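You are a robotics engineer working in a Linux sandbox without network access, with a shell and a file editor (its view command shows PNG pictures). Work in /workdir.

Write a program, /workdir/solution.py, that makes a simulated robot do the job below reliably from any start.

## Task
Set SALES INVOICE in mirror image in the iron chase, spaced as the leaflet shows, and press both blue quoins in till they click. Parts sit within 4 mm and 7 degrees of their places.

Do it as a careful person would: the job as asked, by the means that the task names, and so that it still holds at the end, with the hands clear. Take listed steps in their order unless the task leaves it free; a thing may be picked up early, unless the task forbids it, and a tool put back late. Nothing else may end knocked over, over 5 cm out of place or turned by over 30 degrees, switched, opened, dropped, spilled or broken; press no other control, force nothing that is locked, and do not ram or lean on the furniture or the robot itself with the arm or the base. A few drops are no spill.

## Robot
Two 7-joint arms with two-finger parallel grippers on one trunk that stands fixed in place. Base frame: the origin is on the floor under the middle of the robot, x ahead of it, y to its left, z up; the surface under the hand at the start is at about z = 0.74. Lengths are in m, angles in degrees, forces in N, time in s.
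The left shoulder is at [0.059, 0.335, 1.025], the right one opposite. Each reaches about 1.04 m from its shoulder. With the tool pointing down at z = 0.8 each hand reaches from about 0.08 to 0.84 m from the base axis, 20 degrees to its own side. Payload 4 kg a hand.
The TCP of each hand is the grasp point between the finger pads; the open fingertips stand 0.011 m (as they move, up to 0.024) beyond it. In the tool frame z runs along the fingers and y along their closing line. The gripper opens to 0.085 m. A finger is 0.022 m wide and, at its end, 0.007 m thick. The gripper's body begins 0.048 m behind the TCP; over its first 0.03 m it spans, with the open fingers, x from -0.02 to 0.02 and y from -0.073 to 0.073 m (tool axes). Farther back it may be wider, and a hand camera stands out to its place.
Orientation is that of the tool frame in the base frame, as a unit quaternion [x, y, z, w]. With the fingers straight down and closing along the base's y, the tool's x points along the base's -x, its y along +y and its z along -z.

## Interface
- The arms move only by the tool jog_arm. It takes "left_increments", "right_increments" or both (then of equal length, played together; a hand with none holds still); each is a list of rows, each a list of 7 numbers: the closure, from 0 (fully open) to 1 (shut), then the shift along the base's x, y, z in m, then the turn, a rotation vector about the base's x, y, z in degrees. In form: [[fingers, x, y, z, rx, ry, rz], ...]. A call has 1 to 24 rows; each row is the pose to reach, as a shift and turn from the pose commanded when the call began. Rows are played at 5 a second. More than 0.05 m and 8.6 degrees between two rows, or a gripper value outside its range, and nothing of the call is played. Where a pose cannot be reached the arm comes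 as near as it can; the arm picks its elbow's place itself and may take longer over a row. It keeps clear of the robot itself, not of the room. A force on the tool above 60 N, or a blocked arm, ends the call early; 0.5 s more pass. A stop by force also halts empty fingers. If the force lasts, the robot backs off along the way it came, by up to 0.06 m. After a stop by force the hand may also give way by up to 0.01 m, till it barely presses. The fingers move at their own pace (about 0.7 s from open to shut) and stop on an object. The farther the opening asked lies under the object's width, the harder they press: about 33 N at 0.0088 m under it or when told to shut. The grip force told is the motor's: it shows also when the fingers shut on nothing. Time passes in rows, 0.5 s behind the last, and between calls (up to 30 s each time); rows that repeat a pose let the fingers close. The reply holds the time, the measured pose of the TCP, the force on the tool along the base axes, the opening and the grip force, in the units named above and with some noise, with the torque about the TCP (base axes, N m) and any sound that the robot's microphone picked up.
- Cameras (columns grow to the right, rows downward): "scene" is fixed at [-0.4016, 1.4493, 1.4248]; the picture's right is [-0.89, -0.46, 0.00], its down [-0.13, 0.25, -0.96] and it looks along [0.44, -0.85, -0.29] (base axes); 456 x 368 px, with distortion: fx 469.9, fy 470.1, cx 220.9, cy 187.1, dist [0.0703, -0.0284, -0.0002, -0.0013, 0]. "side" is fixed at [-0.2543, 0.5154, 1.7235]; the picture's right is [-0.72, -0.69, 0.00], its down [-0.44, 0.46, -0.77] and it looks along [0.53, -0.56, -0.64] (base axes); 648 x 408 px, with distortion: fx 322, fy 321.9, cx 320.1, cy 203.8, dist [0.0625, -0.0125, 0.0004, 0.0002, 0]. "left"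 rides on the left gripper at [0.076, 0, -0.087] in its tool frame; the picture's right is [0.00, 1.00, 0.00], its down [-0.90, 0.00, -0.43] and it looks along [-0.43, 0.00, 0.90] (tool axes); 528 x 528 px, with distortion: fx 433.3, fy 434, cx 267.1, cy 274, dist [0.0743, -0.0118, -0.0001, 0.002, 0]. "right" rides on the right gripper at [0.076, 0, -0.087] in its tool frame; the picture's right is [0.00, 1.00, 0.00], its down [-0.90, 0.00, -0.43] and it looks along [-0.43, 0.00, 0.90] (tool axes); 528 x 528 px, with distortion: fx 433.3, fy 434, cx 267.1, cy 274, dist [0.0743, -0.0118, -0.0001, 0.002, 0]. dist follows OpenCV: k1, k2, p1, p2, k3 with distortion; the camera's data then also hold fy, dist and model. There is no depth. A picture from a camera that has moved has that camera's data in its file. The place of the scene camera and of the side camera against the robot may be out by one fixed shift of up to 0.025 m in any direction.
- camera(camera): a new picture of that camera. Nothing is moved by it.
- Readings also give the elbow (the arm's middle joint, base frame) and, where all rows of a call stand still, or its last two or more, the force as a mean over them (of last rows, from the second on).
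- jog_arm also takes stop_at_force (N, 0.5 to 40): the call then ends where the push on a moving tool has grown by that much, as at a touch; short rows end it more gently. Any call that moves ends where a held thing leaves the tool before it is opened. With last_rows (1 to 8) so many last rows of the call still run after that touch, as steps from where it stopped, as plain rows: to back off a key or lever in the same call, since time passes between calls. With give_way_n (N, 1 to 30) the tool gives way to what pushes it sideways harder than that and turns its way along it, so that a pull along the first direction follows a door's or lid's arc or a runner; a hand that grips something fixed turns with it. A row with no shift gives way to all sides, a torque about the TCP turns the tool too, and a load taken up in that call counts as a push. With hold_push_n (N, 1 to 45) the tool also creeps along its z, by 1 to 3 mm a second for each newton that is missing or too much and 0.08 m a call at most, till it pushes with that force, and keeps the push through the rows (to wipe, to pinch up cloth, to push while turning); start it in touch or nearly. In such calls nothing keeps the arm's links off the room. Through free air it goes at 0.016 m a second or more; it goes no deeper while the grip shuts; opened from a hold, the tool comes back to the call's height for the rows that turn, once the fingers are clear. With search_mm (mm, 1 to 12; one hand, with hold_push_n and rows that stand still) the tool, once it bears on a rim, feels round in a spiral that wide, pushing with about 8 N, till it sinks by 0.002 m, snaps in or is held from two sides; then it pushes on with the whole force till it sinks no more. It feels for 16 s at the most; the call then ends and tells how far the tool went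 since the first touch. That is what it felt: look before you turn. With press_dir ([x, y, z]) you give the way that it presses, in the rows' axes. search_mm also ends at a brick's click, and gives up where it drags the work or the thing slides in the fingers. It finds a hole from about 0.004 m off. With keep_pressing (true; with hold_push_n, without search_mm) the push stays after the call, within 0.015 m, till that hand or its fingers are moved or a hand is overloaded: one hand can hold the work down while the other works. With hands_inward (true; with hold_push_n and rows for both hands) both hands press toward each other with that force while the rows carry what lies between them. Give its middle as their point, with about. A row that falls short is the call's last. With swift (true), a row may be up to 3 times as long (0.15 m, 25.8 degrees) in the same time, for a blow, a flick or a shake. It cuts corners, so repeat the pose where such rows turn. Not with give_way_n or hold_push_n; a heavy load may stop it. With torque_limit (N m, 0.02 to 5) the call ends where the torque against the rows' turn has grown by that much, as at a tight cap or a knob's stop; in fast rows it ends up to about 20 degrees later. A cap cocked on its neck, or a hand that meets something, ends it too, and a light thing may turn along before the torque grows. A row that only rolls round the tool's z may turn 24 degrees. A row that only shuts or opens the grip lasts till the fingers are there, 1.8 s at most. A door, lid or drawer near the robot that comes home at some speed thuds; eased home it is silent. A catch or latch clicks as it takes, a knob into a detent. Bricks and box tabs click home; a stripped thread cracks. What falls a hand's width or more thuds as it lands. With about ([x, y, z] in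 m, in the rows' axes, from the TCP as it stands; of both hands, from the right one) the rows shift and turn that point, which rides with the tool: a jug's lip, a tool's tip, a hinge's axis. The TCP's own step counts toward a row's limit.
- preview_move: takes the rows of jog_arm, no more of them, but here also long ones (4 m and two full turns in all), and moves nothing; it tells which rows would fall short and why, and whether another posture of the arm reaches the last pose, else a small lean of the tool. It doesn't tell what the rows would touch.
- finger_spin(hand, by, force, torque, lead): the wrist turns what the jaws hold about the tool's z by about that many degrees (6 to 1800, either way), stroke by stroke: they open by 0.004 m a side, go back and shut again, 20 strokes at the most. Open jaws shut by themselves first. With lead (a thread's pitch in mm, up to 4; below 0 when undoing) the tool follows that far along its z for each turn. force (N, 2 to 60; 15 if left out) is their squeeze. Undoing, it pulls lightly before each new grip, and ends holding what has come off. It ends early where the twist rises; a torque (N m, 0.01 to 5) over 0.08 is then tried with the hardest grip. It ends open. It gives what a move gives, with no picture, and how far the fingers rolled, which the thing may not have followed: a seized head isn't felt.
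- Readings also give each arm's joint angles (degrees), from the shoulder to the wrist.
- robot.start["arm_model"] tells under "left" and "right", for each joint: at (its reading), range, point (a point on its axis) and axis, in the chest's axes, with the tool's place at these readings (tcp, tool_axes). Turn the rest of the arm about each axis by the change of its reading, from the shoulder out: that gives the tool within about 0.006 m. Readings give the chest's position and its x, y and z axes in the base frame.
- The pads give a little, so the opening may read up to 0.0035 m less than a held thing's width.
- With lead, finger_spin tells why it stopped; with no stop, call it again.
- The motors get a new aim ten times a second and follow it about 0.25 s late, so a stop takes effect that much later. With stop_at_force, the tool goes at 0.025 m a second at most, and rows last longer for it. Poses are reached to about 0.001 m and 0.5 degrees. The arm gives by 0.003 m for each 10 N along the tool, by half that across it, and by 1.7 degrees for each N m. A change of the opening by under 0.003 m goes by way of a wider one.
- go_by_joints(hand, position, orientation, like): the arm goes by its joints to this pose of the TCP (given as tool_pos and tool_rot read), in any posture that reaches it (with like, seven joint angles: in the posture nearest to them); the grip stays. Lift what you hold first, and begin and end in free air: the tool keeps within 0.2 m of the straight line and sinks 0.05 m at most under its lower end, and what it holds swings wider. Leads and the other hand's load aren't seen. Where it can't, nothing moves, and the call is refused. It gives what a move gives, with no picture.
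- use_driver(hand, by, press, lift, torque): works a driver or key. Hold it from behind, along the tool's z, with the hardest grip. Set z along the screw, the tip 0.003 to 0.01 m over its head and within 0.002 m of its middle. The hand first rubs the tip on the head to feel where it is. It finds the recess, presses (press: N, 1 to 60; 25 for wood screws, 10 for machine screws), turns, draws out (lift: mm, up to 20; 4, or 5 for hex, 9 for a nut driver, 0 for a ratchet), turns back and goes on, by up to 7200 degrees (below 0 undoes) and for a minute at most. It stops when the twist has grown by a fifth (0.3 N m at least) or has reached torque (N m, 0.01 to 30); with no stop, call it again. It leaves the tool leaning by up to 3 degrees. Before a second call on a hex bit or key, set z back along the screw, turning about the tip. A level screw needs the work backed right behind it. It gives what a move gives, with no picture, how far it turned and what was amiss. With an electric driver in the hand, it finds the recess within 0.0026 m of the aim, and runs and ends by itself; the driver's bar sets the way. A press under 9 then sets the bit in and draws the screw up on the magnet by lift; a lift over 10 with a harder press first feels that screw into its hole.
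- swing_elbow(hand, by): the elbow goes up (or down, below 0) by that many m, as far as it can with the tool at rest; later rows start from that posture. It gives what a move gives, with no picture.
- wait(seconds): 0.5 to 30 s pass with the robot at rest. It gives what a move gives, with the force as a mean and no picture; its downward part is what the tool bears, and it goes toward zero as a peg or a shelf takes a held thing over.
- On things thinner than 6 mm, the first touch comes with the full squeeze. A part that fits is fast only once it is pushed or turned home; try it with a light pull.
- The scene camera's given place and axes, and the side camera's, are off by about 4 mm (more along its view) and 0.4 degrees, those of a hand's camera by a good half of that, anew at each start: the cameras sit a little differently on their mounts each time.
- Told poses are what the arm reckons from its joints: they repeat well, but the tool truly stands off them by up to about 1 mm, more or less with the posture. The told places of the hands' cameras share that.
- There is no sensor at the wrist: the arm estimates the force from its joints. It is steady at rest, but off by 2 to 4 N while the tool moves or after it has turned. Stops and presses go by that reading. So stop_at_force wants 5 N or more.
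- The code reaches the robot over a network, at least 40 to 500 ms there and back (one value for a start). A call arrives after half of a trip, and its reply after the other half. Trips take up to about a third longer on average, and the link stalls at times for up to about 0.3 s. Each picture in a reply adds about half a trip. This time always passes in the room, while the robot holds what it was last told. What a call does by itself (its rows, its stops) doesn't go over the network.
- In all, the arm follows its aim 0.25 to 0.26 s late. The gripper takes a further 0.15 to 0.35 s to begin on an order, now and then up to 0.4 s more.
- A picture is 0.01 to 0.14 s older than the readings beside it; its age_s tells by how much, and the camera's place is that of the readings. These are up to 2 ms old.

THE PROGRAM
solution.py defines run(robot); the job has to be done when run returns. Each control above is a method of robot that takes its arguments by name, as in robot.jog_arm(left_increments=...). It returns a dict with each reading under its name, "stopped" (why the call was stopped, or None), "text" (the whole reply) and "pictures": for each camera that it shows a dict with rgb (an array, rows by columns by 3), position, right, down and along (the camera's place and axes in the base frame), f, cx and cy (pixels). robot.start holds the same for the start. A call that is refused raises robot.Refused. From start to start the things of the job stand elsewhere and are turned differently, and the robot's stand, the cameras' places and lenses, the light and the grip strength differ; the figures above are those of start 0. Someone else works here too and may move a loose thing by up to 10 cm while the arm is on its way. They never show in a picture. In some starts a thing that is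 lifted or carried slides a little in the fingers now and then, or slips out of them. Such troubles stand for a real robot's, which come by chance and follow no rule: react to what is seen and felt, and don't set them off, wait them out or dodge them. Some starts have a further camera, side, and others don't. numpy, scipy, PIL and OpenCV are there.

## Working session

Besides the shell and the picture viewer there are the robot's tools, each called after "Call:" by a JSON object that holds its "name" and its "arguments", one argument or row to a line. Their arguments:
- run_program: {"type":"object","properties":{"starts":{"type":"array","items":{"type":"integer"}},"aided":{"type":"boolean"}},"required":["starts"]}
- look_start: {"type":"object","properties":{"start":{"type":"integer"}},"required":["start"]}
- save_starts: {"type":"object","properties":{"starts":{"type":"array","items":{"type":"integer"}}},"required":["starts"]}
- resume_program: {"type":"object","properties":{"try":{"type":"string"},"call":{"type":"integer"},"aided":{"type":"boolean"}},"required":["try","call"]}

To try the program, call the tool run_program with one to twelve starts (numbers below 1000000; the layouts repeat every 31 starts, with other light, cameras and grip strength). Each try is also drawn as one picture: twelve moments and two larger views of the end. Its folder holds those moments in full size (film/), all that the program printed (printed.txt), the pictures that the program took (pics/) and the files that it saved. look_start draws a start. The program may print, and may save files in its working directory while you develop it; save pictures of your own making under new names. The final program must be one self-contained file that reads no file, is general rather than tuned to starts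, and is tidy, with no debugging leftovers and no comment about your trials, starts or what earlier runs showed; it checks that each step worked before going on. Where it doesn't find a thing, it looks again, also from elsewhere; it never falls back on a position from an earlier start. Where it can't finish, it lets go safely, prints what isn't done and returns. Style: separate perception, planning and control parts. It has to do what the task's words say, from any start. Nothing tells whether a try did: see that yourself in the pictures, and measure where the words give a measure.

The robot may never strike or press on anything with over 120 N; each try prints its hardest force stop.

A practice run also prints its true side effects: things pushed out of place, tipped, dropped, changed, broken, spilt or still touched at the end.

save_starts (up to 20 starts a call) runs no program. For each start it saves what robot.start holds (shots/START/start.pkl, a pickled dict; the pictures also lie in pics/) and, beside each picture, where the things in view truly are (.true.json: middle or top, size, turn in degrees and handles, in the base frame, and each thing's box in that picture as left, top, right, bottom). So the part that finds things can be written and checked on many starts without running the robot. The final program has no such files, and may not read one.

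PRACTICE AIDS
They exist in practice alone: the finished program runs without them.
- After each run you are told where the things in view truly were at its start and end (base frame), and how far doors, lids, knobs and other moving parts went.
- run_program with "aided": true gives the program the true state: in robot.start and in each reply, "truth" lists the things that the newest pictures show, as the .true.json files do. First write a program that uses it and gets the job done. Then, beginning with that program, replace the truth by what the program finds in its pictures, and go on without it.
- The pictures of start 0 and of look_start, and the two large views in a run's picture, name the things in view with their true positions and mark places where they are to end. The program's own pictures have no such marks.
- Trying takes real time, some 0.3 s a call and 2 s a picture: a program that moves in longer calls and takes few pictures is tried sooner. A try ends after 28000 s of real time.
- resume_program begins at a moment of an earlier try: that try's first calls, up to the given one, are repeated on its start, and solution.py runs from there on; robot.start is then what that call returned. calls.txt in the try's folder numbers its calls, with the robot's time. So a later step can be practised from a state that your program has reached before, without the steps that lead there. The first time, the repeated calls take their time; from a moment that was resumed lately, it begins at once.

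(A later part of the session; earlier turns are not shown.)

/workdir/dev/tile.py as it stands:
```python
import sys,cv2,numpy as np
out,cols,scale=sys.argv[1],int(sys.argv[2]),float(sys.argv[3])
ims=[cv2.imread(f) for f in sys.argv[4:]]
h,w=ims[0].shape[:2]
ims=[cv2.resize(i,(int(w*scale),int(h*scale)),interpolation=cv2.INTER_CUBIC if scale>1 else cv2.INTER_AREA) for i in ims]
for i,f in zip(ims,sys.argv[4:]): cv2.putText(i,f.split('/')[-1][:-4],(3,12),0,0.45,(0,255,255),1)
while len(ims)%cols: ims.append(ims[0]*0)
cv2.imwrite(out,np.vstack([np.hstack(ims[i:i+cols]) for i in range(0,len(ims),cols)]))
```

Call:
{"name": "run_program", "arguments": {
  "starts": [59,127,170,222,305,410,513,622,731,845],
  "aided": false
}}

```text
start 59: the program ran to its end; ended at 717 s after 427 calls; force stops 0; side effects: none; picture: runs/022_start59/film.png
truly, at the start (base frame, m): letter s block middle [0.422, 0.035, 0.752], turned 93.0 degrees; letter a block middle [0.715, 0.022, 0.752], turned 62.0 degrees; letter l block middle [0.784, -0.038, 0.752], turned 92.0 degrees; letter e block middle [0.393, -0.057, 0.752], turned 13.0 degrees; letter s block middle [0.45, 0.268, 0.752], turned -61.0 degrees; letter i block middle [0.598, -0.009, 0.752], turned -84.0 degrees; letter n block middle [0.673, 0.16, 0.752], turned 168.0 degrees; letter v block middle [0.684, 0.221, 0.752], turned 72.0 degrees; letter o block middle [0.35, 0.118, 0.752], turned 23.0 degrees; letter i block middle [0.485, -0.167, 0.752], turned 48.0 degrees; letter c block middle [0.747, 0.306, 0.752], turned 117.0 degrees; letter e block middle [0.526, -0.005, 0.752], turned -6.0 degrees; lead spacer middle [0.786, -0.188, 0.749], turned -155.0 degrees; lead spacer middle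 [0.463, -0.283, 0.749], turned 93.0 degrees; long spacing stick middle [0.747, -0.588, 0.749], turned -179.0 degrees; long spacing stick middle [0.565, -0.42, 0.749], turned -156.0 degrees
truly, at the end (base frame, m): letter s block middle [0.682, -0.117, 0.764], turned -90.0 degrees; letter a block middle [0.682, -0.18, 0.764], turned -90.0 degrees; letter l block middle [0.682, -0.157, 0.764], turned -90.0 degrees; letter e block middle [0.635, -0.097, 0.764], turned -90.0 degrees; letter s block middle [0.682, -0.205, 0.764], turned -90.0 degrees; letter i block middle [0.635, -0.228, 0.764], turned 90.0 degrees; letter n block middle [0.635, -0.207, 0.764], turned -90.0 degrees; letter v block middle [0.635, -0.18, 0.764], turned -90.0 degrees; letter o block middle [0.635, -0.155, 0.764], turned 90.0 degrees; letter i block middle [0.635, -0.137, 0.764], turned -90.0 degrees; letter c block middle [0.635, -0.119, 0.764], turned -90.0 degrees; letter e block middle [0.682, -0.138, 0.764], turned -90.0 degrees; lead spacer middle [0.682, -0.225, 0.761], turned 90.0 degrees; lead spacer middle [0.682, -0.097, 0.761], turned -90.0 degrees; long spacing stick middle [0.609, -0.162, 0.761], turned 90.0 degrees; long spacing stick middle [0.707, -0.162, 0.761], turned 90.0 degrees
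Setback: the lead spacer slipped out of the fingers

start 127: the program ran to its end; ended at 743 s after 453 calls; force stops 0; side effects: none; picture: runs/022_start127/film.png
truly, at the start (base frame, m): letter s block middle [0.503, -0.013, 0.752], turned 121.0 degrees; letter a block middle [0.547, 0.041, 0.752], turned 61.0 degrees; letter l block middle [0.531, 0.276, 0.752], turned -162.0 degrees; letter e block middle [0.753, 0.206, 0.752], turned -14.0 degrees; letter s block middle [0.568, 0.157, 0.752], turned 25.0 degrees; letter i block middle [0.669, 0.357, 0.752], turned -23.0 degrees; letter n block middle [0.644, 0.015, 0.752], turned -68.0 degrees; letter v block middle [0.823, -0.195, 0.752], turned 158.0 degrees; letter o block middle [0.631, 0.082, 0.752], turned -117.0 degrees; letter i block middle [0.475, 0.247, 0.752], turned -171.0 degrees; letter c block middle [0.762, 0.089, 0.752], turned 137.0 degrees; letter e block middle [0.492, 0.091, 0.752], turned -149.0 degrees; lead spacer middle [0.603, -0.603, 0.749], turned -149.0 degrees; lead spacer middle [0.522, -0.133, 0.749], turned 97.0 degrees; long spacing stick middle [0.491, -0.257, 0.749], turned 52.0 degrees; long spacing stick middle [0.724, -0.513, 0.749], turned -14.0 degrees
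truly, at the end (base frame, m): letter s block middle [0.732, -0.204, 0.764], turned -90.0 degrees; letter a block middle [0.732, -0.18, 0.764], turned -90.0 degrees; letter l block middle [0.732, -0.157, 0.764], turned -90.0 degrees; letter s block middle [0.732, -0.117, 0.764], turned -90.0 degrees; letter i block middle [0.685, -0.229, 0.764], turned -90.0 degrees; letter n block middle [0.685, -0.207, 0.764], turned -90.0 degrees; letter v block middle [0.685, -0.18, 0.764], turned -90.0 degrees; letter o block middle [0.685, -0.155, 0.764], turned 90.0 degrees; letter i block middle [0.685, -0.136, 0.764], turned 90.0 degrees; letter c block middle [0.685, -0.118, 0.764], turned -90.0 degrees; letter e block middle [0.732, -0.138, 0.764], turned -90.0 degrees; lead spacer middle [0.732, -0.096, 0.761], turned 90.0 degrees; lead spacer middle [0.732, -0.225, 0.761], turned -90.0 degrees; long spacing stick middle [0.659, -0.161, 0.761], turned -90.0 degrees; long spacing stick middle [0.757, -0.161, 0.761], turned 90.0 degrees; brass rule middle [0.708, -0.161, 0.764], turned -90.0 degrees

start 170: the program ran to its end; ended at 886 s after 482 calls; force stops 0; side effects: none; picture: runs/022_start170/film.png
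truly, at the start (base frame, m): letter s block middle [0.73, 0.305, 0.752], turned -126.0 degrees; letter a block middle [0.629, 0.49, 0.752], turned 38.0 degrees; letter l block middle [0.821, 0.253, 0.752], turned 128.0 degrees; letter e block middle [0.578, -0.099, 0.752], turned -177.0 degrees; letter s block middle [0.63, 0.182, 0.752], turned 135.0 degrees; letter i block middle [0.746, 0.165, 0.752], turned 56.0 degrees; letter n block middle [0.71, 0.227, 0.752], turned -136.0 degrees; letter v block middle [0.409, 0.056, 0.752], turned -38.0 degrees; letter o block middle [0.624, 0.341, 0.752], turned -146.0 degrees; letter i block middle [0.514, 0.363, 0.752], turned -161.0 degrees; letter c block middle [0.571, 0.15, 0.752], turned -153.0 degrees; letter e block middle [0.525, 0.042, 0.752], turned -154.0 degrees; lead spacer middle [0.633, -0.418, 0.749], turned -78.0 degrees; lead spacer middle [0.639, -0.211, 0.749], turned 9.0 degrees; long spacing stick middle [0.832, -0.174, 0.749], turned 96.0 degrees; long spacing stick middle [0.89, -0.399, 0.749], turned -179.0 degrees
truly, at the end (base frame, m): letter s block middle [0.732, 0.033, 0.764], turned -90.0 degrees; letter a block middle [0.732, -0.03, 0.764], turned -90.0 degrees; letter l block middle [0.732, -0.007, 0.764], turned -90.0 degrees; letter e block middle [0.732, 0.012, 0.764], turned -90.0 degrees; letter s block middle [0.732, -0.054, 0.764], turned -90.0 degrees; letter i block middle [0.685, -0.078, 0.764], turned 90.0 degrees; letter n block middle [0.685, -0.057, 0.764], turned -90.0 degrees; letter v block middle [0.685, -0.03, 0.764], turned -90.0 degrees; letter o block middle [0.685, -0.005, 0.764], turned 90.0 degrees; letter i block middle [0.685, 0.014, 0.764], turned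 -90.0 degrees; letter c block middle [0.685, 0.032, 0.764], turned -90.0 degrees; letter e block middle [0.685, 0.053, 0.764], turned -90.0 degrees; lead spacer middle [0.732, 0.054, 0.761], turned -90.0 degrees; lead spacer middle [0.732, -0.076, 0.761], turned 90.0 degrees; long spacing stick middle [0.659, -0.011, 0.761], turned 90.0 degrees; long spacing stick middle [0.757, -0.011, 0.761], turned -90.0 degrees
Setback: the lead spacer slipped out of the fingers
Setback: the short quoin didn't click

start 222: the program ran to its end; ended at 831 s after 422 calls; force stops 0; side effects: none; picture: runs/022_start222/film.png
truly, at the start (base frame, m): letter s block middle [0.58, 0.278, 0.752], turned -123.0 degrees; letter a block middle [0.738, 0.18, 0.752], turned 33.0 degrees; letter l block middle [0.389, 0.211, 0.752], turned -4.0 degrees; letter e block middle [0.462, 0.076, 0.752], turned 152.0 degrees; letter s block middle [0.566, 0.106, 0.752], turned -141.0 degrees; letter i block middle [0.763, 0.3, 0.752], turned 141.0 degrees; letter n block middle [0.556, 0.008, 0.752], turned 83.0 degrees; letter v block middle [0.718, 0.238, 0.752], turned 58.0 degrees; letter o block middle [0.798, 0.195, 0.752], turned -108.0 degrees; letter i block middle [0.521, 0.246, 0.752], turned 53.0 degrees; letter c block middle [0.636, 0.384, 0.752], turned -119.0 degrees; letter e block middle [0.442, -0.086, 0.752], turned -72.0 degrees; lead spacer middle [0.513, -0.196, 0.749], turned 149.0 degrees; lead spacer middle [0.626, -0.197, 0.749], turned 97.0 degrees; long spacing stick middle [0.511, -0.276, 0.749], turned 150.0 degrees; long spacing stick middle [0.795, -0.251, 0.749], turned -57.0 degrees
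truly, at the end (base frame, m): letter s block middle [0.732, 0.033, 0.764], turned -90.0 degrees; letter a block middle [0.732, -0.03, 0.764], turned -90.0 degrees; letter l block middle [0.732, -0.007, 0.764], turned -90.0 degrees; letter e block middle [0.685, 0.053, 0.764], turned -90.0 degrees; letter s block middle [0.732, -0.054, 0.764], turned -90.0 degrees; letter i block middle [0.685, 0.014, 0.764], turned -90.0 degrees; letter n block middle [0.685, -0.057, 0.764], turned -90.0 degrees; letter v block middle [0.685, -0.03, 0.764], turned -90.0 degrees; letter o block middle [0.685, -0.005, 0.764], turned -90.0 degrees; letter i block middle [0.685, -0.079, 0.764], turned 90.0 degrees; letter c block middle [0.685, 0.032, 0.764], turned -90.0 degrees; letter e block middle [0.732, 0.012, 0.764], turned -90.0 degrees; lead spacer middle [0.732, 0.054, 0.761], turned -90.0 degrees; lead spacer middle [0.732, -0.075, 0.761], turned 90.0 degrees; long spacing stick middle [0.659, -0.011, 0.761], turned 90.0 degrees; long spacing stick middle [0.757, -0.012, 0.761], turned 90.0 degrees
Setback: the letter A doesn't stay in sight

start 305: the program ran to its end; ended at 676 s after 398 calls; force stops 0; side effects: none; picture: runs/022_start305/film.png
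truly, at the start (base frame, m): letter s block middle [0.536, 0.36, 0.752], turned -95.0 degrees; letter a block middle [0.802, 0.462, 0.752], turned -32.0 degrees; letter l block middle [0.637, 0.32, 0.752], turned 61.0 degrees; letter e block middle [0.517, 0.565, 0.752], turned -134.0 degrees; letter s block middle [0.709, 0.313, 0.752], turned 167.0 degrees; letter i block middle [0.444, 0.552, 0.752], turned 158.0 degrees; letter n block middle [0.631, 0.51, 0.752], turned -139.0 degrees; letter v block middle [0.787, 0.195, 0.752], turned -116.0 degrees; letter o block middle [0.691, 0.374, 0.752], turned 38.0 degrees; letter i block middle [0.477, 0.274, 0.752], turned -140.0 degrees; letter c block middle [0.607, 0.442, 0.752], turned -98.0 degrees; letter e block middle [0.803, 0.37, 0.752], turned 169.0 degrees; lead spacer middle [0.772, -0.287, 0.749], turned -82.0 degrees; lead spacer middle [0.694, -0.065, 0.749], turned -57.0 degrees; long spacing stick middle [0.474, 0.013, 0.749], turned -105.0 degrees; long spacing stick middle [0.78, 0.056, 0.749], turned 94.0 degrees
truly, at the end (base frame, m): letter s block middle [0.682, 0.183, 0.764], turned -90.0 degrees; letter a block middle [0.682, 0.12, 0.764], turned -90.0 degrees; letter l block middle [0.682, 0.143, 0.764], turned -90.0 degrees; letter e block middle [0.682, 0.162, 0.764], turned -90.0 degrees; letter s block middle [0.682, 0.095, 0.764], turned -90.0 degrees; letter i block middle [0.634, 0.071, 0.764], turned -90.0 degrees; letter n block middle [0.634, 0.093, 0.764], turned -90.0 degrees; letter v block middle [0.635, 0.12, 0.764], turned -90.0 degrees; letter o block middle [0.635, 0.145, 0.764], turned -90.0 degrees; letter i block middle [0.635, 0.163, 0.764], turned -90.0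 degrees; letter c block middle [0.635, 0.181, 0.764], turned -90.0 degrees; letter e block middle [0.635, 0.203, 0.764], turned -90.0 degrees; lead spacer middle [0.682, 0.074, 0.761], turned -90.0 degrees; lead spacer middle [0.682, 0.203, 0.761], turned -90.0 degrees; long spacing stick middle [0.707, 0.138, 0.761], turned 90.0 degrees; long spacing stick middle [0.609, 0.138, 0.761], turned 90.0 degrees

start 410: the program ran to its end; ended at 823 s after 454 calls; force stops 0; side effects: none; picture: runs/022_start410/film.png
truly, at the start (base frame, m): letter s block middle [0.634, 0.189, 0.752], turned -109.0 degrees; letter a block middle [0.776, 0.237, 0.752], turned 113.0 degrees; letter l block middle [0.478, 0.292, 0.752], turned 89.0 degrees; letter e block middle [0.468, -0.223, 0.752], turned -119.0 degrees; letter s block middle [0.477, 0.176, 0.752], turned 128.0 degrees; letter i block middle [0.773, 0.092, 0.752], turned -163.0 degrees; letter n block middle [0.435, 0.117, 0.752], turned -65.0 degrees; letter v block middle [0.569, 0.274, 0.752], turned -104.0 degrees; letter o block middle [0.875, 0.273, 0.752], turned -114.0 degrees; letter i block middle [0.536, 0.4, 0.752], turned 78.0 degrees; letter c block middle [0.724, 0.106, 0.752], turned 42.0 degrees; letter e block middle [0.523, 0.096, 0.752], turned 67.0 degrees; lead spacer middle [0.453, -0.306, 0.749], turned 18.0 degrees; lead spacer middle [0.522, -0.254, 0.749], turned -37.0 degrees; long spacing stick middle [0.379, -0.405, 0.749], turned 127.0 degrees; long spacing stick middle [0.649, -0.367, 0.749], turned -102.0 degrees
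truly, at the end (base frame, m): letter s block middle [0.682, -0.104, 0.764], turned -90.0 degrees; letter a block middle [0.682, -0.08, 0.764], turned -90.0 degrees; letter l block middle [0.682, -0.057, 0.764], turned -90.0 degrees; letter e block middle [0.682, -0.038, 0.764], turned -90.0 degrees; letter s block middle [0.682, -0.017, 0.764], turned -90.0 degrees; letter i block middle [0.635, -0.128, 0.764], turned -90.0 degrees; letter n block middle [0.635, -0.107, 0.764], turned -90.0 degrees; letter v block middle [0.635, -0.08, 0.764], turned -90.0 degrees; letter o block middle [0.635, -0.055, 0.764], turned -90.0 degrees; letter i block middle [0.635, -0.036, 0.764], turned -90.0 degrees; letter c block middle [0.635, -0.018, 0.764], turned -90.0 degrees; letter e block middle [0.635, 0.003, 0.764], turned -90.0 degrees; lead spacer middle [0.682, 0.004, 0.761], turned -90.0 degrees; lead spacer middle [0.682, -0.126, 0.761], turned 90.0 degrees; long spacing stick middle [0.707, -0.062, 0.761], turned 90.0 degrees; long spacing stick middle [0.609, -0.061, 0.761], turned 90.0 degrees
Setback: the letter L slipped out of the fingers
Setback: the letter A slipped out of the fingers

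start 513: the program ran to its end; ended at 732 s after 390 calls; force stops 0; side effects: none; picture: runs/022_start513/film.png
truly, at the start (base frame, m): letter s block middle [0.844, 0.171, 0.752], turned 114.0 degrees; letter a block middle [0.596, 0.326, 0.752], turned -67.0 degrees; letter l block middle [0.446, 0.132, 0.752], turned 89.0 degrees; letter e block middle [0.531, 0.108, 0.752], turned 52.0 degrees; letter s block middle [0.518, 0.428, 0.752], turned 18.0 degrees; letter i block middle [0.431, -0.055, 0.752], turned -70.0 degrees; letter n block middle [0.46, 0.059, 0.752], turned 120.0 degrees; letter v block middle [0.615, 0.226, 0.752], turned -160.0 degrees; letter o block middle [0.738, 0.125, 0.752], turned -172.0 degrees; letter i block middle [0.533, 0.279, 0.752], turned 166.0 degrees; letter c block middle [0.607, 0.151, 0.752], turned 3.0 degrees; letter e block middle [0.357, 0.222, 0.752], turned 1.0 degrees; lead spacer middle [0.637, -0.522, 0.749], turned 81.0 degrees; lead spacer middle [0.467, -0.192, 0.749], turned -118.0 degrees; long spacing stick middle [0.402, -0.425, 0.749], turned 127.0 degrees; long spacing stick middle [0.579, -0.558, 0.749], turned -87.0 degrees
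truly, at the end (base frame, m): letter s block middle [0.682, -0.105, 0.764], turned -90.0 degrees; letter a block middle [0.682, -0.08, 0.764], turned -90.0 degrees; letter l block middle [0.682, -0.057, 0.764], turned -90.0 degrees; letter e block middle [0.682, -0.038, 0.764], turned -90.0 degrees; letter s block middle [0.682, -0.017, 0.764], turned -90.0 degrees; letter i block middle [0.635, -0.128, 0.764], turned 90.0 degrees; letter n block middle [0.635, -0.107, 0.764], turned -90.0 degrees; letter v block middle [0.635, -0.08, 0.764], turned -90.0 degrees; letter o block middle [0.635, -0.055, 0.764], turned 90.0 degrees; letter i block middle [0.635, -0.037, 0.764], turned -90.0 degrees; letter c block middle [0.635, -0.019, 0.764], turned -90.0 degrees; letter e block middle [0.635, 0.003, 0.764], turned -90.0 degrees; lead spacer middle [0.682, 0.003, 0.761], turned -90.0 degrees; lead spacer middle [0.682, -0.125, 0.761], turned 90.0 degrees; long spacing stick middle [0.707, -0.062, 0.761], turned 90.0 degrees; long spacing stick middle [0.609, -0.062, 0.761], turned -90.0 degrees

start 622: the program ran to its end; ended at 850 s after 439 calls; force stops 0; side effects: none; picture: runs/022_start622/film.png
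truly, at the start (base frame, m): letter s block middle [0.769, 0.314, 0.752], turned -140.0 degrees; letter a block middle [0.535, 0.169, 0.752], turned -136.0 degrees; letter l block middle [0.707, 0.204, 0.752], turned -47.0 degrees; letter e block middle [0.452, 0.014, 0.752], turned -122.0 degrees; letter s block middle [0.594, 0.048, 0.752], turned 113.0 degrees; letter i block middle [0.429, -0.092, 0.752], turned -46.0 degrees; letter n block middle [0.569, 0.107, 0.752], turned 70.0 degrees; letter v block middle [0.642, 0.178, 0.752], turned -97.0 degrees; letter o block middle [0.337, -0.111, 0.752], turned 11.0 degrees; letter i block middle [0.754, 0.081, 0.752], turned 115.0 degrees; letter c block middle [0.652, 0.005, 0.752], turned 45.0 degrees; letter e block middle [0.783, -0.15, 0.752], turned -147.0 degrees; lead spacer middle [0.444, -0.259, 0.749], turned -149.0 degrees; lead spacer middle [0.493, -0.171, 0.749], turned -148.0 degrees; long spacing stick middle [0.53, -0.639, 0.749], turned 148.0 degrees; long spacing stick middle [0.419, -0.407, 0.749], turned 144.0 degrees
truly, at the end (base frame, m): letter s block middle [0.682, -0.204, 0.764], turned -90.0 degrees; letter a block middle [0.682, -0.18, 0.764], turned -90.0 degrees; letter l block middle [0.682, -0.157, 0.764], turned -90.0 degrees; letter e block middle [0.682, -0.138, 0.764], turned -90.0 degrees; letter s block middle [0.682, -0.117, 0.764], turned -90.0 degrees; letter i block middle [0.635, -0.136, 0.764], turned -90.0 degrees; letter n block middle [0.635, -0.207, 0.764], turned -90.0 degrees; letter v block middle [0.635, -0.18, 0.764], turned -90.0 degrees; letter o block middle [0.635, -0.155, 0.764], turned 90.0 degrees; letter i block middle [0.635, -0.228, 0.764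], turned 90.0 degrees; letter c block middle [0.635, -0.118, 0.764], turned -90.0 degrees; letter e block middle [0.635, -0.097, 0.764], turned -90.0 degrees; lead spacer middle [0.682, -0.096, 0.761], turned 90.0 degrees; lead spacer middle [0.682, -0.225, 0.761], turned 90.0 degrees; long spacing stick middle [0.707, -0.161, 0.761], turned 90.0 degrees; brass rule middle [0.658, -0.161, 0.764], turned 90.0 degrees

start 731: the program ran to its end; ended at 782 s after 434 calls; force stops 0; side effects: none; picture: runs/022_start731/film.png
truly, at the start (base frame, m): letter s block middle [0.61, 0.492, 0.752], turned 121.0 degrees; letter a block middle [0.637, 0.251, 0.752], turned 177.0 degrees; letter l block middle [0.589, 0.248, 0.752], turned 20.0 degrees; letter e block middle [0.706, 0.214, 0.752], turned 61.0 degrees; letter s block middle [0.515, 0.319, 0.752], turned -63.0 degrees; letter i block middle [0.537, 0.209, 0.752], turned 127.0 degrees; letter n block middle [0.804, 0.382, 0.752], turned 85.0 degrees; letter v block middle [0.364, 0.084, 0.752], turned 70.0 degrees; letter o block middle [0.469, 0.141, 0.752], turned 42.0 degrees; letter i block middle [0.533, 0.381, 0.752], turned -93.0 degrees; letter c block middle [0.672, 0.304, 0.752], turned -166.0 degrees; letter e block middle [0.313, 0.18, 0.752], turned 48.0 degrees; lead spacer middle [0.465, -0.098, 0.749], turned -71.0 degrees; lead spacer middle [0.609, -0.311, 0.749], turned -67.0 degrees; long spacing stick middle [0.465, -0.196, 0.749], turned 25.0 degrees; long spacing stick middle [0.443, 0.031, 0.749], turned -70.0 degrees
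truly, at the end (base frame, m): letter s block middle [0.682, -0.004, 0.764], turned -90.0 degrees; letter a block middle [0.682, 0.02, 0.764], turned -90.0 degrees; letter l block middle [0.682, 0.043, 0.764], turned -90.0 degrees; letter e block middle [0.682, 0.062, 0.764], turned -90.0 degrees; letter s block middle [0.682, 0.083, 0.764], turned -90.0 degrees; letter i block middle [0.635, -0.029, 0.764], turned 90.0 degrees; letter n block middle [0.635, -0.007, 0.764], turned -90.0 degrees; letter v block middle [0.635, 0.02, 0.764], turned -90.0 degrees; letter o block middle [0.635, 0.045, 0.764], turned -90.0 degrees; letter i block middle [0.635, 0.064, 0.764], turned -90.0 degrees; letter c block middle [0.635, 0.082, 0.764], turned -90.0 degrees; letter e block middle [0.635, 0.103, 0.764], turned -90.0 degrees; lead spacer middle [0.682, 0.104, 0.761], turned 90.0 degrees; lead spacer middle [0.682, -0.025, 0.761], turned 90.0 degrees; long spacing stick middle [0.609, 0.039, 0.761], turned -90.0 degrees; long spacing stick middle [0.707, 0.039, 0.761], turned -90.0 degrees
Setback: the lead spacer slipped out of the fingers
Setback: the letter N slipped out of the fingers
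Setback: the long quoin slipped out of the fingers

start 845: the program ran to its end; ended at 691 s after 382 calls; force stops 0; side effects: none; picture: runs/022_start845/film.png
truly, at the start (base frame, m): letter s block middle [0.693, 0.441, 0.752], turned -176.0 degrees; letter a block middle [0.631, 0.325, 0.752], turned 79.0 degrees; letter l block middle [0.664, 0.27, 0.752], turned 10.0 degrees; letter e block middle [0.708, 0.203, 0.752], turned -13.0 degrees; letter s block middle [0.425, 0.447, 0.752], turned 20.0 degrees; letter i block middle [0.408, 0.08, 0.752], turned -8.0 degrees; letter n block middle [0.746, 0.329, 0.752], turned 53.0 degrees; letter v block middle [0.492, 0.324, 0.752], turned 122.0 degrees; letter o block middle [0.686, 0.388, 0.752], turned -111.0 degrees; letter i block middle [0.771, 0.127, 0.752], turned -38.0 degrees; letter c block middle [0.652, 0.192, 0.752], turned 48.0 degrees; letter e block middle [0.788, 0.072, 0.752], turned 107.0 degrees; lead spacer middle [0.717, -0.268, 0.749], turned -171.0 degrees; lead spacer middle [0.421, -0.13, 0.749], turned 145.0 degrees; long spacing stick middle [0.782, -0.099, 0.749], turned -80.0 degrees; long spacing stick middle [0.63, -0.333, 0.749], turned -114.0 degrees
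truly, at the end (base frame, m): letter s block middle [0.682, 0.033, 0.764], turned -90.0 degrees; letter a block middle [0.682, -0.03, 0.764], turned -90.0 degrees; letter l block middle [0.682, -0.007, 0.764], turned -90.0 degrees; letter e block middle [0.682, 0.012, 0.764], turned -90.0 degrees; letter s block middle [0.682, -0.054, 0.764], turned -90.0 degrees; letter i block middle [0.635, 0.014, 0.764], turned 90.0 degrees; letter n block middle [0.635, -0.057, 0.764], turned -90.0 degrees; letter v block middle [0.635, -0.03, 0.764], turned -90.0 degrees; letter o block middle [0.635, -0.005, 0.764], turned 90.0 degrees; letter i block middle [0.635, -0.079, 0.764], turned -90.0 degrees; letter c block middle [0.635, 0.032, 0.764], turned -90.0 degrees; letter e block middle [0.635, 0.053, 0.764], turned -90.0 degrees; lead spacer middle [0.682, -0.075, 0.761], turned 90.0 degrees; lead spacer middle [0.682, 0.054, 0.761], turned -90.0 degrees; long spacing stick middle [0.608, -0.011, 0.761], turned -90.0 degrees; long spacing stick middle [0.707, -0.011, 0.761], turned 90.0 degrees
```

```bash
cd /workdir; cmp solution.py solution_022.py && echo same; wc -l solution.py; python dev/tile.py view/a.png 4 0.8 $(for s in 59 127 170 222 305 410 513 622 731 845; do ls runs/022_start$s/pics/*.png | tail -1; done); ls runs/022_start127
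```

```text
same
1811 solution.py
calls.txt
film
film.png
pics
printed.txt
solution.py
```

View /workdir/view/a.png

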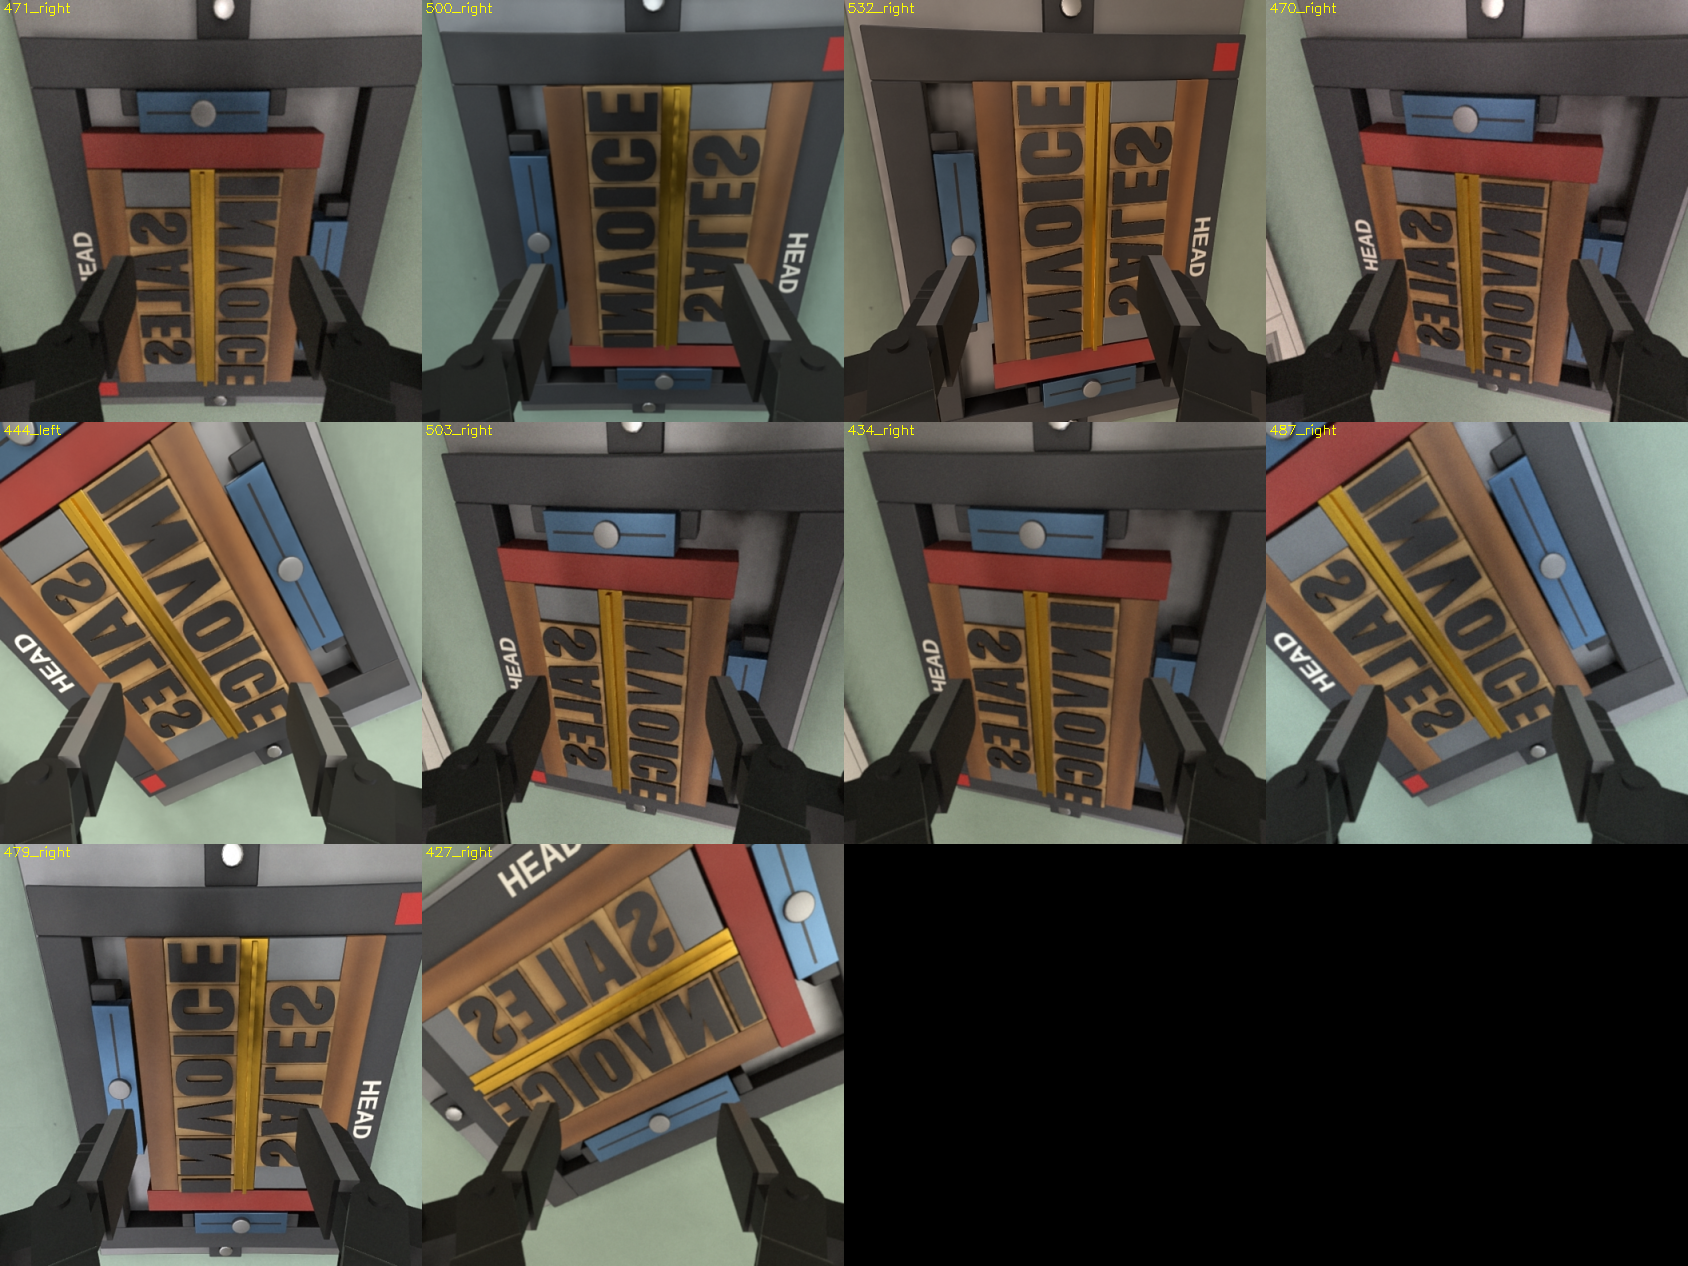

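```bash
cd /workdir; for s in 59 127 170 222 305 410 513 622 731 845; do echo "== $s"; cmp runs/022_start$s/solution.py solution.py && echo same; cat runs/022_start$s/printed.txt | tail -12; echo "clicks in calls: $(grep -ci click runs/022_start$s/calls.txt)"; done; grep -n -i "click" solution.py; grep -n -E "open\(|np\.load|pickle|imwrite|truth" solution.py
```

```text
== 59
same
Setback: the lead spacer slipped out of the fingers
clicks in calls: 0
== 127
same
clicks in calls: 0
== 170
same
Setback: the lead spacer slipped out of the fingers
Setback: the short quoin didn't click
clicks in calls: 0
== 222
same
Setback: the letter A doesn't stay in sight
clicks in calls: 0
== 305
same
clicks in calls: 0
== 410
same
Setback: the letter L slipped out of the fingers
Setback: the letter A slipped out of the fingers
clicks in calls: 0
== 513
same
clicks in calls: 0
== 622
same
clicks in calls: 0
== 731
same
Setback: the lead spacer slipped out of the fingers
Setback: the letter N slipped out of the fingers
Setback: the long quoin slipped out of the fingers
clicks in calls: 0
== 845
same
clicks in calls: 0
1450:        """Push down with the shut fingertips from this tool pose. True if a click was heard."""
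1455:        return any(sound in heard + self.reply["text"] for sound in ("snap", "click"))
1540:                print(f"Not done: the {slot.kind.name} has not clicked.")
1795:        """Press the quoin's knob till it clicks."""
1798:        clicked = hand.push_knob(tool, min(10 + 5 * self.tries[self.lock, slot], 30))
1800:        if not clicked:
1801:            raise Setback(f"the {slot.kind.name} didn't click")
```

```bash
cd /workdir; sed -n 1448,1456p solution.py; sed -n 1520,1545p solution.py; sed -n 1792,1811p solution.py; tail -12 runs/022_start170/calls.txt | cut -c1-220
```

```text
    def push_knob(self, tool, force):
        """Push down with the shut fingertips from this tool pose. True if a click was heard."""
        self.go(shifted(tool, 0.008 * Z), 0.008, opening=0)
        self.go(shifted(tool, -(0.005 + 0.0003 * force) * Z), 0.002, stop_at_force=force)
        heard = self.reply["text"]
        self.shift(HOVER * Z)
        return any(sound in heard + self.reply["text"] for sound in ("snap", "click"))

            action(*arguments)
        except Setback as setback:
            print("Setback:", setback)
            if isinstance(setback, Lost):
                self.attempt(self.recover, setback.kind, setback.point)
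            return False
        return True

    def finish(self):
        """Set down whatever is still held, take the hands away, and tell what isn't done."""
        for hand in self.hands:
            if hand.load:
                self.attempt(hand.lower_and_let_go)
            if self.scene.chase is not None and not self.attempt(self.move, hand, rest_pose(hand.reach)):
                self.attempt(hand.rise)
        for slot in self.slots:
            part = self.scene.forme.get(slot)
            if part is None or slot in self.unchecked or not slot.holds(part.pose, 4 * MM, 7):
                print(f"Not done: the {slot.kind.name} is not in its place.")
            elif slot.kind in QUOINS and slot not in self.locked:
                print(f"Not done: the {slot.kind.name} has not clicked.")

    # ---- moving about

    def travel(self, hand, pose):
        for other in self.hands:
                           and other.kind.long == slot.kind.long}

    def lock(self, slot):
        """Press the quoin's knob till it clicks."""
        scene, part = self.scene, self.scene.forme[slot]
        hand, tool = self.reach_for(Part(part.kind, scene.chase @ part.pose), scene.obstacles(but=part))
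        clicked = hand.push_knob(tool, min(10 + 5 * self.tries[self.lock, slot], 30))
        self.unchecked |= set(scene.forme)
        if not clicked:
            raise Setback(f"the {slot.kind.name} didn't click")
        self.locked.add(slot)


def run(robot):
    job = Job(robot)
    try:
        job.do()
    except Exception as trouble:                     # whatever it is, the hands have to let go and come away
        print("Giving up:", trouble)
    job.finish()
471 868.5 s camera
472 870.4 s jog_arm
473 870.7 s camera
474 872.8 s jog_arm
475 875.5 s jog_arm
476 876.9 s jog_arm
477 878.2 s jog_arm
478 878.5 s camera
479 880.9 s jog_arm
480 881.1 s camera
481 882.5 s jog_arm
482 886.3 s jog_arm
```

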